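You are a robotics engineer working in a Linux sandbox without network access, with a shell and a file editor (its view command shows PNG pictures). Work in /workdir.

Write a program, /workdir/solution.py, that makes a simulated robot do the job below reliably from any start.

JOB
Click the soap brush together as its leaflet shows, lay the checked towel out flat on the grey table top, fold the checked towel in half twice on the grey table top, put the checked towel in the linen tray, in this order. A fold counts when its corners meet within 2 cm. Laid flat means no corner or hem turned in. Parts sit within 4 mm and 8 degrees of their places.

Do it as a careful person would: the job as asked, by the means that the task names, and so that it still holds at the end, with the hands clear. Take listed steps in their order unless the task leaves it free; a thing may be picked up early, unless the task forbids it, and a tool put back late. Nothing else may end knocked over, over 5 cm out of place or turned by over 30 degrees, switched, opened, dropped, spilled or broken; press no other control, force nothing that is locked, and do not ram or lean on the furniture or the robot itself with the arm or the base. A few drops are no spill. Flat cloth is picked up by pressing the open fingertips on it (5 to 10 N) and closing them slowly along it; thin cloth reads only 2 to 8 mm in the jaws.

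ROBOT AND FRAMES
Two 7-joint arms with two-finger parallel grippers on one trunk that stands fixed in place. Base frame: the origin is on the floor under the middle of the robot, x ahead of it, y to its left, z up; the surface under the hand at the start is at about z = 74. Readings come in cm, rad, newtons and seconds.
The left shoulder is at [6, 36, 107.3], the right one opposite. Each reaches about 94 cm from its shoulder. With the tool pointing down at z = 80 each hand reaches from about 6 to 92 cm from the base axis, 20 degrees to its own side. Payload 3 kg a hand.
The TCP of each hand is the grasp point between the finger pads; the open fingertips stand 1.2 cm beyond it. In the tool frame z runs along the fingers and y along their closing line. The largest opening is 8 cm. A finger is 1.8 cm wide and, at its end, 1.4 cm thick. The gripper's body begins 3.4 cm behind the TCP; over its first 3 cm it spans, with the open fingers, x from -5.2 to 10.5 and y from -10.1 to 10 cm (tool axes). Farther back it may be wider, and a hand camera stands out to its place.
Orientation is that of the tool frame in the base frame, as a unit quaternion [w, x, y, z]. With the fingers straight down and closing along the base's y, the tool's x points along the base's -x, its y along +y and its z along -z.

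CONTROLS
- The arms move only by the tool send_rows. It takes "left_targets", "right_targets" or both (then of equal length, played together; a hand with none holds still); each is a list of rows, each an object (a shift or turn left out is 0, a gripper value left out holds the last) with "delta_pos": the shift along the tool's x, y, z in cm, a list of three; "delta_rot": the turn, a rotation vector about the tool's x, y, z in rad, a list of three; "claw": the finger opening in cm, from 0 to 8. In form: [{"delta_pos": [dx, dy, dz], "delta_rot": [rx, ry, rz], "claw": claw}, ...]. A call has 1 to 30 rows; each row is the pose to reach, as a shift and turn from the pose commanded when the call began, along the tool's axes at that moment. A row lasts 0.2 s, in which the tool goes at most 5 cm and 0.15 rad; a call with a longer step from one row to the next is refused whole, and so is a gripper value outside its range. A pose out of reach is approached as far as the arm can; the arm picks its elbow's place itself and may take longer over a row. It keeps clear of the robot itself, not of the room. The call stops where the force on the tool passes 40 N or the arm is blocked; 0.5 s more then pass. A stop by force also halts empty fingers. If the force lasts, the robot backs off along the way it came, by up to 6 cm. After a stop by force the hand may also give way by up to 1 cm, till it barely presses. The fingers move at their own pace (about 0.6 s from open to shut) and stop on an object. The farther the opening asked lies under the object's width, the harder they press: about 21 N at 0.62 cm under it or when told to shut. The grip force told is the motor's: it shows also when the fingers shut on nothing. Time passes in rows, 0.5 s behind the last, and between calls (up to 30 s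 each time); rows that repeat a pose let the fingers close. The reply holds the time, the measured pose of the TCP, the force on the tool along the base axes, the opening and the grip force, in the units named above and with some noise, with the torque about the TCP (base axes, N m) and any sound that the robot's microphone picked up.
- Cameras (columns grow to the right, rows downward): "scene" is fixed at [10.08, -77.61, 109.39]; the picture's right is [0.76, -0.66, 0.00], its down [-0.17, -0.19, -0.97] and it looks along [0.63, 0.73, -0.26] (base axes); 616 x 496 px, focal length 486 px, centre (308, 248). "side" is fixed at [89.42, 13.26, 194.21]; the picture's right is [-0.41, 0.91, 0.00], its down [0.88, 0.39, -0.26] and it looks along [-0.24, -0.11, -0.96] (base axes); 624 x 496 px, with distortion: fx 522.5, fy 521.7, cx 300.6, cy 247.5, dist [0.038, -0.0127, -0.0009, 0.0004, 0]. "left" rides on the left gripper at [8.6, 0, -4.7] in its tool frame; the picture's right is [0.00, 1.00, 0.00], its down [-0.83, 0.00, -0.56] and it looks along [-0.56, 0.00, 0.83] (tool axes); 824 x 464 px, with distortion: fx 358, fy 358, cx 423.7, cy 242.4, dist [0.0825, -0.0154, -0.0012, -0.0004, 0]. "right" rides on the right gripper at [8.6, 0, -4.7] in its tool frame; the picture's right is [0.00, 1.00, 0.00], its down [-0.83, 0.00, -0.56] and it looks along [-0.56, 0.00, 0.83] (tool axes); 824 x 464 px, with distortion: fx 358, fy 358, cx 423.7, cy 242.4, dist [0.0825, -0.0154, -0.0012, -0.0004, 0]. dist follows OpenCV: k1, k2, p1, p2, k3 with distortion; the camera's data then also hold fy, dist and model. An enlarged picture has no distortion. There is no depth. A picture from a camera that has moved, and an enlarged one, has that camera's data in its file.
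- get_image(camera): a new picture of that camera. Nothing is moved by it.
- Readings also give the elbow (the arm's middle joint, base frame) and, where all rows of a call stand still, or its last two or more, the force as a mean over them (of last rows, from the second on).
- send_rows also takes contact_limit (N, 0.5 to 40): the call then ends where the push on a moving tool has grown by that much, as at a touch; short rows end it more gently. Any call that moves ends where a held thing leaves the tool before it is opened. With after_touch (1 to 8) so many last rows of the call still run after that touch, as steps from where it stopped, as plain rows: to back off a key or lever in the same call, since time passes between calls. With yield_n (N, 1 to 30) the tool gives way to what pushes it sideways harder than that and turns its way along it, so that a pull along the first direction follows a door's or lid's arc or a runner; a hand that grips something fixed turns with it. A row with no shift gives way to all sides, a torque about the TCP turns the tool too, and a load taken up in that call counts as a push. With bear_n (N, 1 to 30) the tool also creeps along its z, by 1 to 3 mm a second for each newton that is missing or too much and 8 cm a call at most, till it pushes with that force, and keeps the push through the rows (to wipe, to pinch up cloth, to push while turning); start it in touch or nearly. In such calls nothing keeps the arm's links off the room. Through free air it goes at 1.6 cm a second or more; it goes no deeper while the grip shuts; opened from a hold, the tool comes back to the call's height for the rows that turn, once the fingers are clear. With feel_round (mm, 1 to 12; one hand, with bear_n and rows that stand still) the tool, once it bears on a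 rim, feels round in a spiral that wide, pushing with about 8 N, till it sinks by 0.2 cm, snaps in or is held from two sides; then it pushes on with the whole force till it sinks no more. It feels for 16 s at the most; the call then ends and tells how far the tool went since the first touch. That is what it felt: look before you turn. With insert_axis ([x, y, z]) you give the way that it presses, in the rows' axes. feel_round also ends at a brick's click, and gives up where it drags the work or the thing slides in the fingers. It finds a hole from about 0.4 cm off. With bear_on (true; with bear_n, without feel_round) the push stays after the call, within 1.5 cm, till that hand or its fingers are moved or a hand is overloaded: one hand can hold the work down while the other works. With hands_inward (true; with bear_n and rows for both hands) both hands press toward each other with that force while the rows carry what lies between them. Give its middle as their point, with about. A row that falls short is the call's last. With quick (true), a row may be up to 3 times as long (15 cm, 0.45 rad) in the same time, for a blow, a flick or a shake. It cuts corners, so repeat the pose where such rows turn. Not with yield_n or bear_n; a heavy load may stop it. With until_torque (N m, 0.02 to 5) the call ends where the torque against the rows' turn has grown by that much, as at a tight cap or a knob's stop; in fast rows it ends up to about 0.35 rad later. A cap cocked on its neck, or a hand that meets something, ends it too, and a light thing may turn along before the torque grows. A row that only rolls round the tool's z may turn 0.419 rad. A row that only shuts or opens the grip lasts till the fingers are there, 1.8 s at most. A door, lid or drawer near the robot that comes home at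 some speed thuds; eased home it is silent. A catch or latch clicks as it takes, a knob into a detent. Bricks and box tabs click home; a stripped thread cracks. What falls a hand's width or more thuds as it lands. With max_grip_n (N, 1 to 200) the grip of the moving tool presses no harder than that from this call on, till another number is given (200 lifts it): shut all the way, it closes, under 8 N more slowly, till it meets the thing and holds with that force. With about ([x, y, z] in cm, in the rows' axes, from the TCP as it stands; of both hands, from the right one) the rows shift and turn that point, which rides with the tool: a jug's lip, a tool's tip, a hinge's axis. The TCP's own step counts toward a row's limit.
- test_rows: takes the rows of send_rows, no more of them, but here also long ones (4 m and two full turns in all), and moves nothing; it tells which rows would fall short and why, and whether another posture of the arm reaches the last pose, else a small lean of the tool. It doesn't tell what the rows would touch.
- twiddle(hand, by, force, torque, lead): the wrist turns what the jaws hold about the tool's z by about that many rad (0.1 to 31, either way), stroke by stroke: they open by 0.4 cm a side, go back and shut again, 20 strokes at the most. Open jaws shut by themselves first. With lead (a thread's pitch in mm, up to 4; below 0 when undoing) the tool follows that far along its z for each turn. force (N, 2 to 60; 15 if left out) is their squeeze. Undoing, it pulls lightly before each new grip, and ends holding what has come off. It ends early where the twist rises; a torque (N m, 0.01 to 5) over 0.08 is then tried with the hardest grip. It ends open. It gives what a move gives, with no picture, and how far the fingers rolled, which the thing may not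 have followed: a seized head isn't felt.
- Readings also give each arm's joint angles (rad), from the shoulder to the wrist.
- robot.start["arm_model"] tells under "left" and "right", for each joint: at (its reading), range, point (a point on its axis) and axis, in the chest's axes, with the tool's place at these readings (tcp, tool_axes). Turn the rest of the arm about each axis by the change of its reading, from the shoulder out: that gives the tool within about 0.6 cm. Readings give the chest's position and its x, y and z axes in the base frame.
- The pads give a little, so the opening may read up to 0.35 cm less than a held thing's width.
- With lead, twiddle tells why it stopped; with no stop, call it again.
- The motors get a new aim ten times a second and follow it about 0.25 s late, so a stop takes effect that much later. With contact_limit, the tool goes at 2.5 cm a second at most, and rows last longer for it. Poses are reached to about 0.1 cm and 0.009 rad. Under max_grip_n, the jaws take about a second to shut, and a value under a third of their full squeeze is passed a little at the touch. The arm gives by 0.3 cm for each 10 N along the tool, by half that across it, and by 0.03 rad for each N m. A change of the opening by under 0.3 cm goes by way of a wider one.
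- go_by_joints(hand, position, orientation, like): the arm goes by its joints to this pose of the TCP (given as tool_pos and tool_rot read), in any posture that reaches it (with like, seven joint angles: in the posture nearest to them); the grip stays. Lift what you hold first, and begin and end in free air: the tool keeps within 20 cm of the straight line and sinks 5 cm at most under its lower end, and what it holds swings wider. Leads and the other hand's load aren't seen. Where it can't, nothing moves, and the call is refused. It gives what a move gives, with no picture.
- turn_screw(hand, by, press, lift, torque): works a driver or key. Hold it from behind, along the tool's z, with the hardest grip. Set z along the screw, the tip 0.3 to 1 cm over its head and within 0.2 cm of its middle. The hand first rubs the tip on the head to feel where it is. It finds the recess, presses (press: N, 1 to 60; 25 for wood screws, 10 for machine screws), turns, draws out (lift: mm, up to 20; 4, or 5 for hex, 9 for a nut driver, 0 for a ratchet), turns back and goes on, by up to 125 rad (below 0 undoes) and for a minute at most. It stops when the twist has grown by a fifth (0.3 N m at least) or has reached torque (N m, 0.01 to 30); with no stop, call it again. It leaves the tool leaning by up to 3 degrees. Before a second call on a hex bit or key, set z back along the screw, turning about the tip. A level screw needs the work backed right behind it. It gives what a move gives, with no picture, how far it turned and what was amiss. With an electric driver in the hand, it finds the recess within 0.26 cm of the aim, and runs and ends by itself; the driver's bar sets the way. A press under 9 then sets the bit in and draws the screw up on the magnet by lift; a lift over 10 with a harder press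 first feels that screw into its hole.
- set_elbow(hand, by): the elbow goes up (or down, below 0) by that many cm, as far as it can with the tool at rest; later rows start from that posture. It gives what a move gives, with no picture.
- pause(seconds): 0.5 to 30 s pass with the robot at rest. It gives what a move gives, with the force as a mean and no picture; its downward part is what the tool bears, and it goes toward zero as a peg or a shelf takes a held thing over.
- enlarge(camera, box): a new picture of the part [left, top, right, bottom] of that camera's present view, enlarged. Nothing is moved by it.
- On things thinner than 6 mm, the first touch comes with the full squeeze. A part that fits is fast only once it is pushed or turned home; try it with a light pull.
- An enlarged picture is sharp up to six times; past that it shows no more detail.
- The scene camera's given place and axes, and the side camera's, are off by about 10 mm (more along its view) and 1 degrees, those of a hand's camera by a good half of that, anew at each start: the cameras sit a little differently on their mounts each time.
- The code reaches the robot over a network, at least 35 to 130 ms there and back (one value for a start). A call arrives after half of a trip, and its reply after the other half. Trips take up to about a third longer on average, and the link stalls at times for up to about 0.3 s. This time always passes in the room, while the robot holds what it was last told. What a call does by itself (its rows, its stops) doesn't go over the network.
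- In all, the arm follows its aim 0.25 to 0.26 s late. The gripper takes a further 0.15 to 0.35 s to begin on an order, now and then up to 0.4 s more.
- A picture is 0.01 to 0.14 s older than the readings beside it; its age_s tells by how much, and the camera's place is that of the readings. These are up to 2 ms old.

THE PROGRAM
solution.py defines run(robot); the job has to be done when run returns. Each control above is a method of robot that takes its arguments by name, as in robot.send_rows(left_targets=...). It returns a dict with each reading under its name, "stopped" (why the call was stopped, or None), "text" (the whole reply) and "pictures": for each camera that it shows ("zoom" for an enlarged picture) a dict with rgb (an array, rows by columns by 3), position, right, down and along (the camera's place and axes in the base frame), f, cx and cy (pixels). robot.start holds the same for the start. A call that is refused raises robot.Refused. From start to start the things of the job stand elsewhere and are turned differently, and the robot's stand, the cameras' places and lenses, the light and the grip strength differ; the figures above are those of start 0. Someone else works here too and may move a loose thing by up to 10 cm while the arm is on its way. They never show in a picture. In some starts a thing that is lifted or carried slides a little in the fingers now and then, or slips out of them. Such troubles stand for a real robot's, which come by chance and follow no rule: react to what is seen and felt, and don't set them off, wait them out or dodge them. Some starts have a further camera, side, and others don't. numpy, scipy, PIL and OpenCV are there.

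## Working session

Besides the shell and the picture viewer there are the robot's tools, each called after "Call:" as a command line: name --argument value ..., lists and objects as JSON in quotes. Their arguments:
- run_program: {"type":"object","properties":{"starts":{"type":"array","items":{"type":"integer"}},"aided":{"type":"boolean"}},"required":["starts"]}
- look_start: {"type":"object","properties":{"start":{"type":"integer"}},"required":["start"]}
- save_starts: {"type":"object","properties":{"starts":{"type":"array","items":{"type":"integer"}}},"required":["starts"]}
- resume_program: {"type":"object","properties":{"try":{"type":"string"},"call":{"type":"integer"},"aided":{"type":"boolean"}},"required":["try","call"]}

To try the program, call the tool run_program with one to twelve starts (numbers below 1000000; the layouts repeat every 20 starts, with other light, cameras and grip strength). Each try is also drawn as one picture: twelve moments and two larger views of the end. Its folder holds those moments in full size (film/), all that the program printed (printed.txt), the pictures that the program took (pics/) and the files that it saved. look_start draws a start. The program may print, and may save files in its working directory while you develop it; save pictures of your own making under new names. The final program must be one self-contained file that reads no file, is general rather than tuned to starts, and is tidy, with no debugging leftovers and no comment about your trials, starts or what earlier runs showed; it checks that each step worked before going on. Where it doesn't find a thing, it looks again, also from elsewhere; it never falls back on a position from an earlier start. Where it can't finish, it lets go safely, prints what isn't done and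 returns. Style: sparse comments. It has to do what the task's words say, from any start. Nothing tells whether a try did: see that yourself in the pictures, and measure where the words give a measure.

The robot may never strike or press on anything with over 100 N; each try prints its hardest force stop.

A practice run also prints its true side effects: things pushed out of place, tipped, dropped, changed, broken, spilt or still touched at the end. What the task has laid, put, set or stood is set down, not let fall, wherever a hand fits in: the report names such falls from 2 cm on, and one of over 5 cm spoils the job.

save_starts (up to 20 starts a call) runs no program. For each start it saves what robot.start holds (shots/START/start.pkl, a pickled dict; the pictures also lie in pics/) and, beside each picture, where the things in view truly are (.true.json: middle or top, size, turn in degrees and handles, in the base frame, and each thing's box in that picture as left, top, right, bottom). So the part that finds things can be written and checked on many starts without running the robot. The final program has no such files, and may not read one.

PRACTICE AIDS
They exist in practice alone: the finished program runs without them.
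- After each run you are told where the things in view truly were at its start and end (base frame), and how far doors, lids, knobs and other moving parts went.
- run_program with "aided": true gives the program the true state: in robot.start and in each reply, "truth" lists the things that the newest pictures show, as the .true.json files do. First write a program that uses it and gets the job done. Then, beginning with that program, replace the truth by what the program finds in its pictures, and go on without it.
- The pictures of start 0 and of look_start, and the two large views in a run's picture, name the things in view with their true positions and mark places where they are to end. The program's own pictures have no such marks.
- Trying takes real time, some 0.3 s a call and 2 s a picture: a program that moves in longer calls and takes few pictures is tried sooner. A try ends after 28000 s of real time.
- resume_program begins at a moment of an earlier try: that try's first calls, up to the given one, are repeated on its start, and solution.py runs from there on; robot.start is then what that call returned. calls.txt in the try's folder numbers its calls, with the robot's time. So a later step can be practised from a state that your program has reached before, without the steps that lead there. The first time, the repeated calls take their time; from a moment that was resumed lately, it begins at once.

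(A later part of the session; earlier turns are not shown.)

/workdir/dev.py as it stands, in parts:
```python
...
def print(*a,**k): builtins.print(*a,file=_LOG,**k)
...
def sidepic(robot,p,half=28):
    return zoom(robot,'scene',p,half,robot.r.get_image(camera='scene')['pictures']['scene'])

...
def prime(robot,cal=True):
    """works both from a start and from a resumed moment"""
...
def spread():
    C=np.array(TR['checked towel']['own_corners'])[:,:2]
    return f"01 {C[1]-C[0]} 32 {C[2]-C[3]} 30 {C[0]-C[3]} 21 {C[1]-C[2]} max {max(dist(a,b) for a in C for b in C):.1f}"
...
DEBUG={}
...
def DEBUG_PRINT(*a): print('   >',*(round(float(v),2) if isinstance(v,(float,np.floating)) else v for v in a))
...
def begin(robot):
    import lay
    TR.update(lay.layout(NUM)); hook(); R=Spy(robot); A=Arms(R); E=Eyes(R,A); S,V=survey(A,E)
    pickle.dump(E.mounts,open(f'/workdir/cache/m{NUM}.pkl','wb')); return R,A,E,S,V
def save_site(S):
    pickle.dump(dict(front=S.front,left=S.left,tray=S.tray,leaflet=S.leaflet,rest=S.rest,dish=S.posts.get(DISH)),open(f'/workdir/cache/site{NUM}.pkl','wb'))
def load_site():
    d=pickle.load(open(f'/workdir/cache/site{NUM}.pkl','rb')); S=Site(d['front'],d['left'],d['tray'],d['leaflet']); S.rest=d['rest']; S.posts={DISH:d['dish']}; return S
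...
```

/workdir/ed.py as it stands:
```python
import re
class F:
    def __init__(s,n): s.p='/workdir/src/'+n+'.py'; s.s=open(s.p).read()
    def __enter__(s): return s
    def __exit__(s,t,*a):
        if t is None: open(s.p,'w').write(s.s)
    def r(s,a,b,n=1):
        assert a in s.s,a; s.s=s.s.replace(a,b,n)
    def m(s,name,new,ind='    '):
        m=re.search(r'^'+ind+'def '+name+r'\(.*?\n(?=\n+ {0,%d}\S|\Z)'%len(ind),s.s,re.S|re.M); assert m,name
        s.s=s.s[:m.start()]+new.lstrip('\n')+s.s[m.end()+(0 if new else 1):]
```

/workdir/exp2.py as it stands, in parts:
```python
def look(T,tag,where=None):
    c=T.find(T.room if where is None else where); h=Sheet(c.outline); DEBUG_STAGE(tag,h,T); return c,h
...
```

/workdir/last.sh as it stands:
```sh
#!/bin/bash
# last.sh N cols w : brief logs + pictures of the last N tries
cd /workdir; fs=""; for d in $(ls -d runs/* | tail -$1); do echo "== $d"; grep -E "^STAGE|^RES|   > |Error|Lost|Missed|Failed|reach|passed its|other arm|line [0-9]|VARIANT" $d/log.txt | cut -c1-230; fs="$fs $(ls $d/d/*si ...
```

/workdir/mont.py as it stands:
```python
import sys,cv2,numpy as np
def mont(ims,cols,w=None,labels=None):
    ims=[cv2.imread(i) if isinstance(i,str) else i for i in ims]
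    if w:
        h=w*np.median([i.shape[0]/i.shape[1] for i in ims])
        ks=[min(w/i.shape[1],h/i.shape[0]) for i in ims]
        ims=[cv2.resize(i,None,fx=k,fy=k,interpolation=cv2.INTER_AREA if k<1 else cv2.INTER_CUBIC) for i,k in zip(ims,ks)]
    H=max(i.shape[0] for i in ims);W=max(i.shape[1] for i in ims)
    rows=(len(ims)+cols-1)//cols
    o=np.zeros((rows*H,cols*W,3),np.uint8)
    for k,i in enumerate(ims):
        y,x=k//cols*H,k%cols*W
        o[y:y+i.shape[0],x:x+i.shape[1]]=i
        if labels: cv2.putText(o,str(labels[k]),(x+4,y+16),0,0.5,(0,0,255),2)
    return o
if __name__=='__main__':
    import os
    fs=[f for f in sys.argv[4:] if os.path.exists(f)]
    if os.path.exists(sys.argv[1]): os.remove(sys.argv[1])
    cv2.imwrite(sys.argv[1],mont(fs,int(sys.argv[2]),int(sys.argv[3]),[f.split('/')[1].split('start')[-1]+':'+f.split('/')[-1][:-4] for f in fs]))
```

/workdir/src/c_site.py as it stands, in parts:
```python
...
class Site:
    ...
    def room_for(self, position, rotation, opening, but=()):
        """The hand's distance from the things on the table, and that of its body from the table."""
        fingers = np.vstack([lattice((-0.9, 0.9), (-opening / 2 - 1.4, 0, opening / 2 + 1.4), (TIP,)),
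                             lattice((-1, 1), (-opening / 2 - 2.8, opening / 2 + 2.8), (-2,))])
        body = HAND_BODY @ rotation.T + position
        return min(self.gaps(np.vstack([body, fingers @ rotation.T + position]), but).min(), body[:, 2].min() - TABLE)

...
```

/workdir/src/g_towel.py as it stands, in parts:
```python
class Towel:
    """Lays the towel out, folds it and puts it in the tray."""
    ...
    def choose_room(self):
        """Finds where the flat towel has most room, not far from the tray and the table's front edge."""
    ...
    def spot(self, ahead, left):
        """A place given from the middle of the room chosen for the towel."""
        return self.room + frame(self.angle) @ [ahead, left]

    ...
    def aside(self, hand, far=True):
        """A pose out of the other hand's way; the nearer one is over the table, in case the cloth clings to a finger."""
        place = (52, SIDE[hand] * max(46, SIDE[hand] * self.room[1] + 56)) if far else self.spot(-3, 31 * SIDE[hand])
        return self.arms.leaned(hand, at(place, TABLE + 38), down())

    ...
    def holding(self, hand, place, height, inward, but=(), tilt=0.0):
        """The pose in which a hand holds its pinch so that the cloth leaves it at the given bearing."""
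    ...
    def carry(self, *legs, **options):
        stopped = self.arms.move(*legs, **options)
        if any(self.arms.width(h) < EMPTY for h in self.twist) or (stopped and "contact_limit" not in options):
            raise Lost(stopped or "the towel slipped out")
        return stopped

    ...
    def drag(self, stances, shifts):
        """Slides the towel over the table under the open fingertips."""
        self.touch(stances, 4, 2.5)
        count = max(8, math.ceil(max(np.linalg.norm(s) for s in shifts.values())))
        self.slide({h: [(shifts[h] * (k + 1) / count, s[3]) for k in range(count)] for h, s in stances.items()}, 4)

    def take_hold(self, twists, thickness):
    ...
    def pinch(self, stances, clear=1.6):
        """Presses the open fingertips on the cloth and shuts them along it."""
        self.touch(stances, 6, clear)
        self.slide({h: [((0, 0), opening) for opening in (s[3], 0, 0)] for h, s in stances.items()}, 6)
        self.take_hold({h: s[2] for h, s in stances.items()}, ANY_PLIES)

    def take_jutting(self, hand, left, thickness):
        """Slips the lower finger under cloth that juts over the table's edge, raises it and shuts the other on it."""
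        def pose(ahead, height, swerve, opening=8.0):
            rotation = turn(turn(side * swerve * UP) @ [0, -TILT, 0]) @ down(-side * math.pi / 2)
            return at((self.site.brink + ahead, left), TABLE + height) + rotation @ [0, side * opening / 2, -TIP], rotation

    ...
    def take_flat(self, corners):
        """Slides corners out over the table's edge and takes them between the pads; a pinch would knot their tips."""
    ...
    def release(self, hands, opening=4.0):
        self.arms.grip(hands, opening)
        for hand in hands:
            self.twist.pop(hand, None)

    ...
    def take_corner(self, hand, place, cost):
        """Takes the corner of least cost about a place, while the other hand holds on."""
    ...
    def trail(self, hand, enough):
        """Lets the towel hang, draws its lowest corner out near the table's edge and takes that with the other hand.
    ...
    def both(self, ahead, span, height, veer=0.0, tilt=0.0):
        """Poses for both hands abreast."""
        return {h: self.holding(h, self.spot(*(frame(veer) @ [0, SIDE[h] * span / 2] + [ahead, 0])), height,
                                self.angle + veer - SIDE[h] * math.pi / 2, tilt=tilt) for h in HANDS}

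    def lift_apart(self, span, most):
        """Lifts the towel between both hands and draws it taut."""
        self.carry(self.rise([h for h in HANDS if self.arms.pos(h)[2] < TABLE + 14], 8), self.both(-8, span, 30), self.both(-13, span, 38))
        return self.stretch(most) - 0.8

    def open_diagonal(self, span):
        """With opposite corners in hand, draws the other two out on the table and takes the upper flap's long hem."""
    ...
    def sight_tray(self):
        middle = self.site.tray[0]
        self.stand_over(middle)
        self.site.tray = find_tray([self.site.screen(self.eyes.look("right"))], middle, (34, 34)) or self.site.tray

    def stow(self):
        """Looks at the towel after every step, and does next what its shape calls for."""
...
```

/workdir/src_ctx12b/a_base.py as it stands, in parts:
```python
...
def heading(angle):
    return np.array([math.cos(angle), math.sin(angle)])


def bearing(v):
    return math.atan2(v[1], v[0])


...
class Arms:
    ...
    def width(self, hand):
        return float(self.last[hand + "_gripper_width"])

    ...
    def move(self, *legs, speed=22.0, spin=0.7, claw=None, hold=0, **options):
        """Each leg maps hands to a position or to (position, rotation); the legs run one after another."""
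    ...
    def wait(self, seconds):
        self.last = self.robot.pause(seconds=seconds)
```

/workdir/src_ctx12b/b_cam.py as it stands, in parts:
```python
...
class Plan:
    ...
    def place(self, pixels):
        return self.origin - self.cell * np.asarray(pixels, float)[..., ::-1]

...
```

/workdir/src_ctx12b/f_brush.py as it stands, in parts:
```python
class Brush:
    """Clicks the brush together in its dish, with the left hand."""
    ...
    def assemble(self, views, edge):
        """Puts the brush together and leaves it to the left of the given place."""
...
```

View /workdir/v/a.jpg

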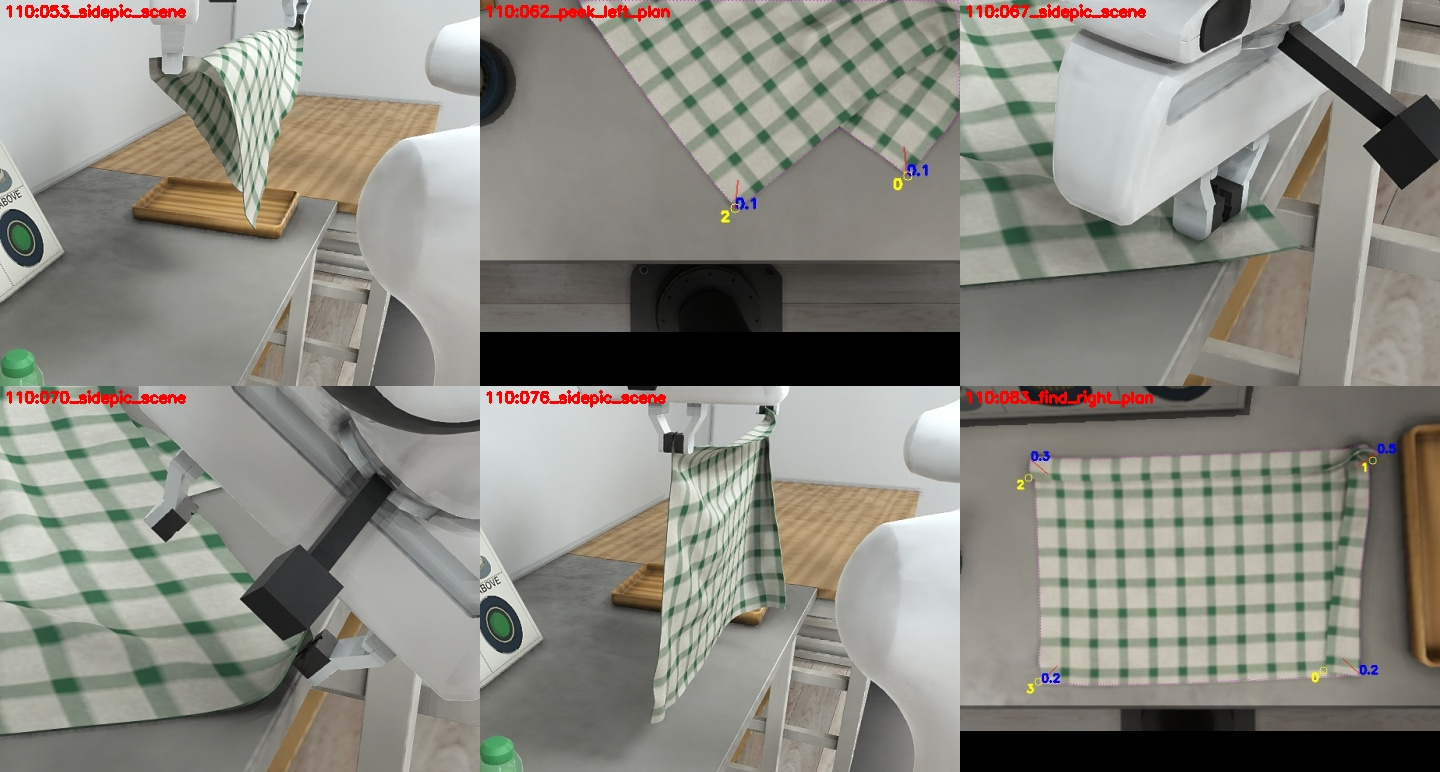

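```bash
cd /workdir && cat > e1.py <<'E'
from ed import F
with F('e_cloth') as f:
    f.r("EMPTY, ANY_PLIES, TWO_PLIES = 0.07,","EMPTY, ONE_PLY, ANY_PLIES, TWO_PLIES = 0.07, 0.225,")
with F('g_towel') as f:
    f.r('''        else:
            self.carry({hand: self.holding(hand, start + 33 * heading(0.7 * side), length - 30, inward)})
        self.take_corner(other, start + [5, 0], lambda c: c.place @ heading(0.6 * side) + 4 * c.flaw)
        self.twist[other] = side * 1.2
''','''        return self.take_corner(other, start + [5, 0], lambda c: c.place @ way + 4 * c.flaw)
''')
    f.r("start + run * heading(0.6 * side)","start + run * way")
    f.r("        post = np.array([54, start[1] - 36 * side])\n","        post, way = np.array([54, start[1] - 36 * side]), heading(0.45 * side)\n")
    f.r("                return self.take_flat({hand: corner})","                self.take_flat({hand: corner})\n                return corner")
    f.r("self.take_hold({hand: 0.0}, thickness)","self.take_hold({hand: -1.2 * side}, thickness)")
    f.r('''(13.6, 1.2, 0.55)
        self.carry(*(self.both(ahead, span, height, tilt=tilt) for ahead, height, tilt in path), speed=16)
        self.release(HANDS, 3.0)
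''','''(12.4, 1.2, 0.55)
        self.carry(*(self.both(ahead, span, height, tilt=tilt) for ahead, height, tilt in path), speed=16)
        self.release(HANDS, 1.0)
        self.arms.move({h: self.onward(h, 3.6 * heading(self.angle + 0.35 * SIDE[h])) for h in HANDS}, speed=5)

    def onward(self, hand, shift):
        """The farthest place along a shift at which the hand still has room."""
        position, rotation = self.arms.pose(hand)
        places = (position + k * at(shift, 0.2) for k in np.linspace(1, 0, 11))
        return next((p for p in places if self.site.room_for(p, rotation, 1) > 0.3), position)
''')
    f.m('unravel','''
    def pick_up(self, cloth):
        """Takes an open corner near the table's edge, or else pinches the heap; returns the hand and any such corner."""
        for corner in sorted(cloth.corners(), key=lambda c: c.flaw) if not self.misses else ():
            hand = "right" if corner.place[1] > 0 else "left"
            hand = OTHER[hand] if abs(corner.place[1]) > 16 else hand
            if corner.flaw < 0.4 and corner.inward[0] > 0.4 and corner.place[0] < self.site.brink + 9:
                self.arms.go(OTHER[hand], self.aside(OTHER[hand]))
                self.take_flat({hand: corner})
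                return hand, corner
        corners = sorted(cloth.corners(), key=lambda c: c.flaw + 0.02 * c.place.sum())
        options = ((h, self.stance(h, c.place + 7 * c.inward, bearing(c.inward), skew, 4.5, -SIDE[h] * math.pi / 2 - bearing(c.inward)))
                   for c in corners[self.misses // 2:] for skew in (-math.pi / 4, math.pi / 4) for h in HANDS)
        hand, stance = next((o for o in options if o[1]), ("right", self.stance("right", cloth.middle, 0, 0, 6.0)))
        self.arms.go(OTHER[hand], self.aside(OTHER[hand]))
        self.pinch({hand: stance}, clear=5)
        return hand, None

    def one_ply(self, hand):
        widths = []
        for _ in range(4):
            widths.append(self.arms.width(hand))
            self.arms.wait(0.5)
        DEBUG_PRINT("ply", *widths)
        return np.mean(widths) < ONE_PLY

    def unravel(self, cloth):
        """From any heap, works its way to two neighbouring corners and lays the towel out."""
        hand, corner = self.pick_up(cloth)
        for count, enough in enumerate((52, 52, 52, 51, 50, 0)):
            self.unravelled = corner and corner.flaw < 0.6 and self.one_ply(hand)
            corner = self.trail(hand, enough if count > 3 or self.unravelled else math.inf)
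            hand = OTHER[hand]
            if len(self.twist) == 2:
                break
        span = self.lift_apart(44, 57)
        DEBUG["pic"](*HANDS)
        if span > LONG - 2:
            self.open_diagonal(span)
        self.lay()
'''.replace('self.unravelled','clean'))
    f.r("def spread(self, cloth, sheet, folded)","def spread(self, cloth, sheet)")
    f.r("self.unravel(cloth, folded)","self.unravel(cloth)")
    f.r("self.spread(cloth, sheet, before >= 0)","self.spread(cloth, sheet)")
    f.r('''{h: np.array([self.site.brink - 0.2 - grip[0], 0]) for h, grip in grips.items()})
        DEBUG["pic"](*corners)
        for hand, grip in grips.items():
            self.take_jutting(hand, grip[1], ANY_PLIES)''','''{h: goals[h] - grips[h] for h in corners})
        DEBUG["pic"](*corners)
        for hand, goal in goals.items():
            self.take_jutting(hand, goal[1], ANY_PLIES)''')
    f.r('''        self.drag({h: self.stance(h, grips[h]''','''        widest = np.interp(self.site.front, (32, 37, 42), (18, 25, 40))
        goals = {h: (self.site.brink - 0.2, SIDE[h] * min(SIDE[h] * grip[1], widest)) for h, grip in grips.items()}
        self.drag({h: self.stance(h, grips[h]''')
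E
python3 e1.py && cat > loop.py <<'E'
exec(open('/workdir/dev.py').read())
@guarded
def run(robot):
    SHOW.clear(); R,A,E,S,V=begin(robot); B=Brush(A,E,S); T=Towel(A,E,S); DEBUG.update(limit=1100,loop=True,depth=1.9,slack=lambda b:0)
    DEBUG['pic']=lambda *hs: len(hs)==2 and A.pos('left')[2]>100 and sidepic(R,np.mean([A.pos(h) for h in hs],0)-[0,0,12],33)
    B.assemble(V,T.spot(0,LONG/2)); save_site(S); print('RES calls',R.n); SHOW.add('towel')
    T.sight_tray(); T.choose_room(); print('RES room',T.room.round())
    T.stow(); print('RES DONE')
E
cat > solution.py <<'E'
exec(open('/workdir/dev.py').read()); exec(open('/workdir/exp2.py').read())
@guarded
def run(robot):
    R,A,E=prime(robot); T=Towel(A,E,load_site()); DEBUG['depth']=1.9
    DEBUG['pic']=lambda *hs: len(hs)==2 and A.pos('left')[2]>100 and sidepic(R,np.mean([A.pos(h) for h in hs],0)-[0,0,12],33)
    c,h=look(T,'a'); T.unravel(c); look(T,'b')
E
```

```text
(no output)
```

Call:
resume_program --try "084_start79" --call 198 --aided true

```text
start 79: the program ran to its end; ended at 459 s after 59 calls; force stops 0; side effects: check towel is still touched; picture: runs/157_start79/film.png
truly, at the start (base frame, cm): brush dish middle [82.0, 11.7, 75.0], turned 114.0 degrees; bristle head middle [58.4, 31.6, 76.1], turned -90.0 degrees; brush seal middle [83.3, 28.8, 74.9], turned -125.0 degrees; soap chamber middle [70.7, 13.5, 76.2], turned 113.0 degrees; push top middle [62.0, 24.0, 74.9], turned 41.0 degrees; checked towel middle [72.6, -1.7, 75.9], its own corners [[69.1, 10.2, 74.1], [76.8, 2.4, 74.1], [79.7, -0.7, 74.1], [63.6, -15.9, 74.1]], 24% lying open; grey table top top [82.7, -4.8, 74.0], turned -90.0 degrees; linen tray top [73.9, -39.5, 74.6], turned -94.0 degrees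; ring rest middle [83.3, 28.8, 74.3], turned -125.0 degrees; linen tray middle [73.9, -39.5, 75.4], turned -94.0 degrees
truly, at the end (base frame, cm): brush dish middle [70.4, 38.1, 75.0], turned 109.0 degrees; bristle head middle [70.3, 38.2, 76.9], turned -91.0 degrees; brush seal middle [70.3, 38.2, 77.9], turned -124.0 degrees; soap chamber middle [70.3, 38.2, 80.4], turned 170.0 degrees; push top middle [70.3, 38.2, 82.9], turned 41.0 degrees; checked towel middle [75.5, -4.4, 83.1], its own corners [[51.6, 2.7, 74.1], [79.3, 4.1, 74.3], [85.0, -7.9, 110.5], [91.4, -9.2, 77.7]], 25% lying open; grey table top top [82.7, -4.8, 74.0], turned -90.0 degrees; linen tray top [73.9, -39.5, 74.6], turned -94.0 degrees; soap brush leaflet middle [102.6, 12.9, 87.3], turned -92.0 degrees; ring rest middle [83.3, 28.8, 74.3], turned -125.0 degrees
```

```bash
cd /workdir && P=6 ./last.sh 1 3 420
```

```text
== runs/157_start79
STAGE a @006 mid[-2. -1.] L[47.3 46.3] W[32.7 33.4] r1.0 b0.7 a0.996 open 0.97 dg 0.5/1.5
   > pinched r 0.19
   > ply 0.19 0.19 0.19 0.19
   > hang r 60.85
   > corner [3. 1.] -1.1 0.4
   > pinched l 0.0
   > corner [-3. -3.] -0.7 0.54
   > pinched l 0.03
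   > corner [-4. -5.] -0.5 0.49
   > pinched l 0.01
  File "<string>", line 126, in run
  File "solution.py", line 6, in run
  File "/workdir/src/g_towel.py", line 362, in unravel
  File "/workdir/src/g_towel.py", line 244, in trail
  File "/workdir/src/g_towel.py", line 221, in take_corner
    raise Lost("no corner could be taken")
<run_path>.Lost: no corner could be taken
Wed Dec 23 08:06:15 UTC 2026
```

View /workdir/v/a.jpg

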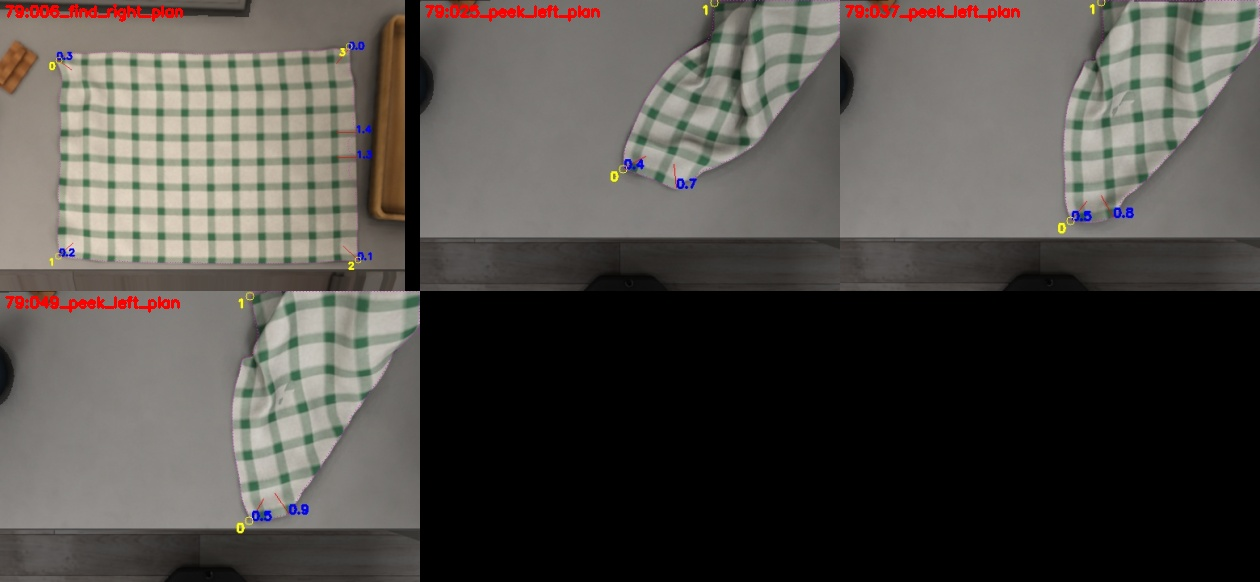

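```bash
cd /workdir && python3 mont.py v/a.jpg 2 560 runs/157*/d/*trail*.png $(ls runs/156*/d/*trail*.png | tail -1)
```

```text
(no output)
```

View /workdir/v/a.jpg

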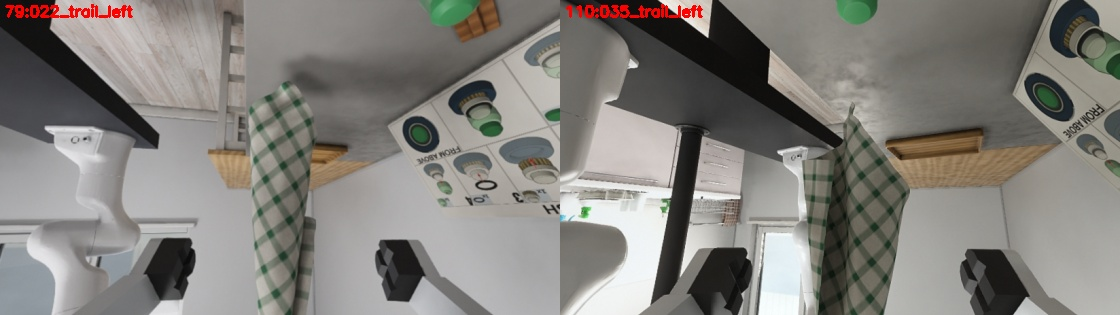

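```bash
cd /workdir && cat > e1.py <<'E'
from ed import F
with F('g_towel') as f:
    f.m('one_ply','')
    f.r("self.one_ply(hand)","self.arms.width(hand) < ONE_PLY")
    f.r("np.mgrid[15:60:0.15","np.mgrid[15:54.5:0.15")
    f.r('''        return self.take_corner(other, start + [5, 0]''','''        else:
            self.carry({hand: self.holding(hand, start + 33 * way, max(length - 33, 4), inward)})
        return self.take_corner(other, start + [5, 0]''')
E
python3 e1.py && cp loop.py solution.py
```

```text
(no output)
```

Call:
run_program --starts '[112,113,114,115,116,117,118,119]' --aided true

```text
start 112: the program ran to its end; ended at 750 s after 363 calls; force stops 0; side effects: none; picture: runs/158_start112/film.png
truly, at the start (base frame, cm): brush dish middle [61.7, 17.0, 75.0], turned -73.0 degrees; bristle head middle [41.1, 31.3, 76.1], turned 17.0 degrees; brush seal middle [61.0, 30.9, 74.9], turned -119.0 degrees; soap chamber middle [49.0, 22.4, 76.2], turned 15.0 degrees; push top middle [38.1, 16.8, 74.9], turned -37.0 degrees; checked towel middle [52.1, -12.5, 76.0], its own corners [[48.8, -0.5, 74.1], [56.5, -8.1, 74.1], [57.7, -10.4, 74.1], [43.0, -16.4, 76.5]], 22% lying open; grey table top top [62.7, -9.8, 74.0], turned -90.0 degrees; linen tray top [51.4, -40.1, 74.6], turned -82.0 degrees; ring rest middle [61.0, 30.9, 74.3], turned -119.0 degrees; linen tray middle [51.4, -40.1, 75.4], turned -82.0 degrees; soap brush leaflet middle [82.7, 6.7, 87.3], turned -90.0 degrees
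truly, at the end (base frame, cm): brush dish middle [50.6, 33.3, 75.0], turned -73.0 degrees; bristle head middle [50.7, 33.2, 76.9], turned 14.0 degrees; brush seal middle [50.6, 33.2, 77.9], turned -168.0 degrees; soap chamber middle [50.7, 33.2, 80.4], turned 14.0 degrees; push top middle [50.7, 33.2, 82.9], turned -38.0 degrees; checked towel middle [50.1, -1.1, 74.1], its own corners [[66.9, 22.2, 74.5], [33.5, 22.3, 74.4], [34.1, -25.2, 74.1], [67.5, -24.1, 74.1]], 99% lying open; grey table top top [62.7, -9.8, 74.0], turned -90.0 degrees; linen tray top [51.4, -40.1, 74.6], turned -82.0 degrees; ring rest middle [61.1, 30.9, 74.3], turned -119.0 degrees; soap brush leaflet middle [82.7, 6.7, 87.3], turned -90.0 degrees
truly, parts that move: door lever turns from 0 (shut) to 40 (open) degrees: -0 at the start, -0 to -0 on the way, -0 at the end

start 113: the program ran to its end; ended at 805 s after 380 calls; force stops 0; side effects: none; picture: runs/158_start113/film.png
truly, at the start (base frame, cm): brush dish middle [72.5, 10.4, 75.0], turned 166.0 degrees; bristle head middle [57.8, 26.5, 76.1], turned 105.0 degrees; brush seal middle [70.2, 29.9, 74.9], turned -86.0 degrees; soap chamber middle [55.2, 14.9, 76.2], turned 111.0 degrees; push top middle [72.6, 22.2, 74.9], turned -84.0 degrees; checked towel middle [66.5, -9.1, 75.9], its own corners [[59.8, 0.7, 74.1], [69.3, -4.4, 74.2], [73.1, -6.2, 74.8], [59.3, -23.1, 74.1]], 24% lying open; grey table top top [72.7, -9.8, 74.0], turned -90.0 degrees; linen tray top [72.3, -42.4, 74.6], turned -93.0 degrees; ring rest middle [70.2, 29.9, 74.3], turned -86.0 degrees; linen tray middle [72.3, -42.4, 75.4], turned -93.0 degrees; soap brush leaflet middle [93.4, 10.2, 87.3], turned -90.0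 degrees
truly, at the end (base frame, cm): brush dish middle [60.9, 33.1, 75.0], turned 164.0 degrees; bristle head middle [60.7, 33.2, 76.9], turned 107.0 degrees; brush seal middle [60.7, 33.2, 77.9], turned -67.0 degrees; soap chamber middle [60.7, 33.2, 80.4], turned 111.0 degrees; push top middle [60.7, 33.2, 82.9], turned -15.0 degrees; checked towel middle [59.3, -4.7, 74.1], its own corners [[75.6, 19.6, 74.1], [42.7, 17.7, 75.1], [44.0, -29.1, 74.5], [77.0, -26.8, 74.8]], 99% lying open; grey table top top [72.7, -9.8, 74.0], turned -90.0 degrees; linen tray top [72.3, -42.4, 74.6], turned -93.0 degrees; ring rest middle [70.1, 29.9, 74.3], turned -86.0 degrees

start 114: the program ran to its end; ended at 726 s after 348 calls; force stops 0; side effects: none; picture: runs/158_start114/film.png
truly, at the start (base frame, cm): brush dish middle [61.7, 20.5, 75.0], turned -95.0 degrees; bristle head middle [71.4, 17.2, 76.1], turned -105.0 degrees; brush seal middle [74.2, 35.4, 74.9], turned -91.0 degrees; soap chamber middle [51.3, 5.6, 76.2], turned 163.0 degrees; push top middle [47.4, 13.2, 74.9], turned -37.0 degrees; checked towel middle [65.8, -6.9, 76.0], its own corners [[58.6, 2.8, 74.1], [68.3, -2.5, 74.1], [71.8, -4.0, 74.7], [56.8, -15.8, 74.2]], 21% lying open; grey table top top [67.8, -9.8, 74.0], turned -90.0 degrees; linen tray top [63.1, -42.5, 74.6], turned -80.0 degrees; linen tray middle [63.1, -42.5, 75.4], turned -80.0 degrees; ring rest middle [74.2, 35.4, 74.3], turned -91.0 degrees; soap brush leaflet middle [88.4, 10.2, 87.3], turned -90.0 degrees
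truly, at the end (base frame, cm): brush dish middle [55.5, 33.4, 75.0], turned -93.0 degrees; bristle head middle [55.6, 33.6, 76.9], turned -104.0 degrees; brush seal middle [55.6, 33.5, 77.9], turned -87.0 degrees; soap chamber middle [55.6, 33.6, 80.4], turned 164.0 degrees; push top middle [55.6, 33.6, 82.9], turned -36.0 degrees; checked towel middle [54.1, -2.9, 74.9], its own corners [[51.0, -8.6, 74.7], [65.3, -9.5, 74.1], [33.9, 10.7, 71.4], [34.7, -7.5, 74.1]], 44% lying open; grey table top top [67.8, -9.8, 74.0], turned -90.0 degrees; linen tray top [63.1, -42.5, 74.6], turned -80.0 degrees; ring rest middle [74.2, 35.4, 74.3], turned -91.0 degrees; soap brush leaflet middle [88.4, 10.2, 87.3], turned -90.0 degrees
truly, parts that move: door lever turns from 0 (shut) to 40 (open) degrees: -0 at the start, -0 to -0 on the way, -0 at the end

start 115: the program ran to its end; ended at 709 s after 337 calls; force stops 0; side effects: none; picture: runs/158_start115/film.png
truly, at the start (base frame, cm): brush dish middle [60.9, 15.6, 75.0], turned -157.0 degrees; bristle head middle [49.2, 25.3, 76.1], turned 86.0 degrees; brush seal middle [59.8, 30.5, 74.9], turned -100.0 degrees; soap chamber middle [70.1, 27.8, 76.2], turned 66.0 degrees; push top middle [47.9, 35.1, 74.9], turned 42.0 degrees; checked towel middle [57.9, -9.4, 75.7], its own corners [[52.3, 1.6, 74.1], [60.8, -4.2, 74.1], [63.6, -3.5, 74.1], [50.3, -20.4, 74.4]], 24% lying open; grey table top top [72.8, -4.8, 74.0], turned -90.0 degrees; linen tray top [73.7, -39.0, 74.6], turned -87.0 degrees; ring rest middle [59.8, 30.5, 74.3], turned -100.0 degrees; linen tray middle [73.7, -39.0, 75.4], turned -87.0 degrees; soap brush leaflet middle [90.6, 9.7, 87.3], turned -84.0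 degrees
truly, at the end (base frame, cm): brush dish middle [60.7, 38.6, 75.0], turned -151.0 degrees; bristle head middle [60.6, 38.5, 76.9], turned 90.0 degrees; brush seal middle [60.6, 38.6, 77.9], turned -61.0 degrees; soap chamber middle [60.6, 38.5, 80.4], turned 68.0 degrees; push top middle [60.6, 38.5, 82.9], turned 45.0 degrees; checked towel middle [62.3, -2.4, 75.2], its own corners [[37.8, 7.6, 71.9], [59.1, -2.3, 74.1], [76.9, -14.8, 74.1], [72.7, -3.2, 74.5]], 31% lying open; grey table top top [72.8, -4.8, 74.0], turned -90.0 degrees; linen tray top [73.7, -39.0, 74.6], turned -87.0 degrees; ring rest middle [59.8, 30.6, 74.3], turned -100.0 degrees; soap brush leaflet middle [90.6, 9.7, 87.3], turned -84.0 degrees

start 116: the program ran to its end; ended at 830 s after 393 calls; force stops 0; side effects: none; picture: runs/158_start116/film.png
truly, at the start (base frame, cm): brush dish middle [70.4, 36.5, 75.0], turned -102.0 degrees; bristle head middle [57.2, 30.4, 76.1], turned -48.0 degrees; brush seal middle [81.8, 43.0, 74.9], turned -111.0 degrees; soap chamber middle [70.4, 25.1, 76.2], turned 56.0 degrees; push top middle [51.4, 44.2, 74.9], turned -26.0 degrees; checked towel middle [67.7, -0.6, 75.9], its own corners [[59.9, 7.8, 74.1], [69.4, 3.6, 74.1], [71.4, 5.4, 74.1], [60.2, -8.5, 75.6]], 21% lying open; grey table top top [77.7, 5.2, 74.0], turned -90.0 degrees; linen tray top [69.7, -29.5, 74.6], turned -95.0 degrees; linen tray middle [69.7, -29.5, 75.4], turned -95.0 degrees; ring rest middle [81.8, 43.0, 74.3], turned -111.0 degrees
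truly, at the end (base frame, cm): brush dish middle [65.7, 48.1, 75.0], turned -106.0 degrees; bristle head middle [65.8, 48.0, 76.9], turned -48.0 degrees; brush seal middle [65.9, 48.0, 77.9], turned -97.0 degrees; soap chamber middle [65.8, 48.0, 80.4], turned 0.0 degrees; push top middle [65.8, 48.0, 82.9], turned -29.0 degrees; checked towel middle [65.4, 8.7, 74.2], its own corners [[82.0, 31.1, 74.9], [52.1, 32.5, 74.7], [48.4, -14.8, 74.1], [82.1, -13.1, 74.1]], 91% lying open; grey table top top [77.7, 5.2, 74.0], turned -90.0 degrees; linen tray top [69.7, -29.5, 74.6], turned -95.0 degrees; ring rest middle [81.8, 43.0, 74.3], turned -111.0 degrees

start 117: the program ran to its end; ended at 799 s after 380 calls; force stops 0; side effects: none; picture: runs/158_start117/film.png
truly, at the start (base frame, cm): brush dish middle [73.2, 23.4, 75.0], turned -95.0 degrees; bristle head middle [54.5, 17.8, 76.1], turned 143.0 degrees; brush seal middle [85.6, 38.4, 74.9], turned -89.0 degrees; soap chamber middle [59.7, 34.0, 76.2], turned 148.0 degrees; push top middle [66.3, 13.4, 74.9], turned -175.0 degrees; checked towel middle [64.7, -4.4, 76.1], its own corners [[61.7, 6.9, 74.1], [68.6, -0.7, 74.2], [70.2, -0.5, 74.6], [58.1, -3.2, 74.7]], 20% lying open; grey table top top [77.7, -4.8, 74.0], turned -90.0 degrees; linen tray top [67.6, -40.3, 74.6], turned -91.0 degrees; linen tray middle [67.6, -40.3, 75.4], turned -91.0 degrees; ring rest middle [85.6, 38.4, 74.3], turned -89.0 degrees
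truly, at the end (base frame, cm): brush dish middle [66.1, 37.8, 75.0], turned -104.0 degrees; bristle head middle [66.0, 37.7, 76.9], turned 137.0 degrees; brush seal middle [66.0, 37.8, 77.9], turned -75.0 degrees; soap chamber middle [66.0, 37.7, 80.4], turned 141.0 degrees; push top middle [66.0, 37.7, 82.9], turned 155.0 degrees; checked towel middle [72.4, -5.0, 74.6], its own corners [[77.3, -22.5, 75.6], [72.6, -8.4, 74.4], [49.9, 12.3, 74.1], [76.4, 17.1, 74.7]], 49% lying open; grey table top top [77.7, -4.8, 74.0], turned -90.0 degrees; linen tray top [67.6, -40.3, 74.6], turned -91.0 degrees
truly, parts that move: door lever turns from 0 (shut) to 40 (open) degrees: -0 at the start, -0 to -0 on the way, -0 at the end

start 118: the program ran to its end; ended at 861 s after 402 calls; force stops 0; side effects: none; picture: runs/158_start118/film.png
truly, at the start (base frame, cm): brush dish middle [52.1, 2.8, 75.0], turned -83.0 degrees; bristle head middle [59.0, 19.9, 76.1], turned 75.0 degrees; brush seal middle [71.7, 26.4, 74.9], turned -64.0 degrees; soap chamber middle [63.2, 30.1, 76.2], turned -175.0 degrees; push top middle [66.4, 6.6, 74.9], turned -170.0 degrees; checked towel middle [63.3, -15.4, 75.9], its own corners [[59.7, -3.3, 74.1], [68.0, -9.9, 74.1], [67.4, -11.2, 74.4], [53.1, -27.9, 74.1]], 22% lying open; grey table top top [72.8, -14.8, 74.0], turned -90.0 degrees; linen tray top [73.7, -50.2, 74.6], turned -87.0 degrees; ring rest middle [71.7, 26.4, 74.3], turned -64.0 degrees; linen tray middle [73.7, -50.2, 75.4], turned -87.0 degrees; soap brush leaflet middle [91.8, 1.6, 87.3], turned -93.0 degrees
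truly, at the end (base frame, cm): brush dish middle [60.5, 28.5, 75.0], turned -81.0 degrees; bristle head middle [60.4, 28.4, 76.9], turned 74.0 degrees; brush seal middle [60.4, 28.4, 77.9], turned -98.0 degrees; soap chamber middle [60.4, 28.4, 80.4], turned -175.0 degrees; push top middle [60.4, 28.4, 82.9], turned -147.0 degrees; checked towel middle [60.6, -11.4, 74.1], its own corners [[43.7, -34.6, 74.1], [76.9, -35.1, 74.5], [78.5, 11.4, 74.2], [45.9, 11.8, 75.0]], 98% lying open; grey table top top [72.8, -14.8, 74.0], turned -90.0 degrees; linen tray top [73.7, -50.2, 74.6], turned -87.0 degrees; ring rest middle [71.6, 26.5, 74.3], turned -64.0 degrees; soap brush leaflet middle [91.8, 1.6, 87.3], turned -93.0 degrees
truly, parts that move: door lever turns from 0 (shut) to 40 (open) degrees: -0 at the start, -0 to -0 on the way, -0 at the end

start 119: the program ran to its end; ended at 785 s after 363 calls; force stops 0; side effects: none; picture: runs/158_start119/film.png
truly, at the start (base frame, cm): brush dish middle [82.0, 11.7, 75.0], turned 114.0 degrees; bristle head middle [58.4, 31.6, 76.1], turned -90.0 degrees; brush seal middle [83.3, 28.8, 74.9], turned -125.0 degrees; soap chamber middle [70.7, 13.5, 76.2], turned 113.0 degrees; push top middle [62.0, 24.0, 74.9], turned 41.0 degrees; checked towel middle [72.6, -1.7, 75.9], its own corners [[69.1, 10.2, 74.1], [76.8, 2.4, 74.1], [79.7, -0.7, 74.1], [63.6, -15.9, 74.1]], 24% lying open; grey table top top [82.7, -4.8, 74.0], turned -90.0 degrees; linen tray top [73.9, -39.5, 74.6], turned -94.0 degrees; ring rest middle [83.3, 28.8, 74.3], turned -125.0 degrees
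truly, at the end (base frame, cm): brush dish middle [70.5, 38.1, 75.0], turned 110.0 degrees; bristle head middle [70.5, 38.1, 76.9], turned -90.0 degrees; brush seal middle [70.5, 38.1, 77.9], turned -117.0 degrees; soap chamber middle [70.5, 38.1, 80.4], turned 57.0 degrees; push top middle [70.5, 38.1, 82.9], turned 41.0 degrees; checked towel middle [68.2, -3.3, 75.0], its own corners [[62.2, 12.5, 74.1], [59.0, 11.1, 74.7], [72.4, -4.7, 76.9], [71.3, -5.2, 77.5]], 28% lying open; grey table top top [82.7, -4.8, 74.0], turned -90.0 degrees; linen tray top [73.9, -39.5, 74.6], turned -94.0 degrees; ring rest middle [83.2, 28.5, 74.3], turned -126.0 degrees
```

```bash
cd /workdir && python3 seq.py 158
```

```text
== 158_start112 1249 | @110 a.22 b4.5 ; U@182 o.39 ; !the pinch did not take@196 o.38 ; !the pinch did not take@207 o.37 ; U+!these are not neighbou@289 a.22 b2.2 ; U@358 S0 a1.00 b0.4 d-0.1
== 158_start113 1257 | @120 o.24 ; U+!no corner could be tak@156 o.29 ; U+!no corner could be tak@190 o.42 ; U+!no corner could be tak@207 o.34 ; U+!no corner could be tak@241 o.34 ; U@378 S0 a1.00 b0.5 d1.2
== 158_start114 1116 | @111 o.21 ; U@179 S0 a.99 b0.5 d0.3 ; @190 S1 ; @218 sp2.3 ; U+!the hand fell short of@276 o.35 ; !the pinch did not take@287 o.34 ; !the pinch did not take@298 o.34 ; U+!no corner could be tak@346 o.44
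== 158_start115 1103 | @125 o.24 ; U+!the hand fell short of@162 o.28 ; U+!no corner could be tak@179 o.27 ; U+!the towel slipped out@198 a.15 b3.9 ; U+!no corner could be tak@250 o.28 ; U+!no corner could be tak@303 o.34 ; U+!no corner could be tak@337 o.31
== 158_start116 1339 | @111 a.22 b4.1 ; U@181 a.91 b0.7 d8.7 ; U+!the hand fell short of@207 o.33 ; U+!no corner could be tak@226 a.31 b4.3 ; U+!the hand fell short of@264 o.38 ; U+!no corner could be tak@301 o.38 ; U@389 a.93 b1.2 d2.8
== 158_start117 1257 | !the head slipped out@130 o.2 ; U+!the hand fell short of@167 o.3 ; U+!the hand fell short of@219 o.32 ; U+!no corner could be tak@253 o.35 ; U+!no corner could be tak@288 o.3 ; U+!no corner could be tak@306 o.29 ; U@378 o.49
== 158_start118 1350 | @125 o.22 ; U+!no corner could be tak@159 o.36 ; U+!no corner could be tak@176 a.33 b4.1 ; U+!the hand fell short of@211 o.35 ; U+!no corner could be tak@301 o.37 ; U@400 a1.00 b1.0 d1.2
== 158_start119 1306 | @112 o.24 ; U+!no corner could be tak@131 o.26 ; U+!no corner could be tak@148 o.32 ; U@217 S0 a1.01 b0.4 d0.2 ; @228 S1 ; @255 sp3.9 ; U+!the hand fell short of@361 a.27 b2.4
```

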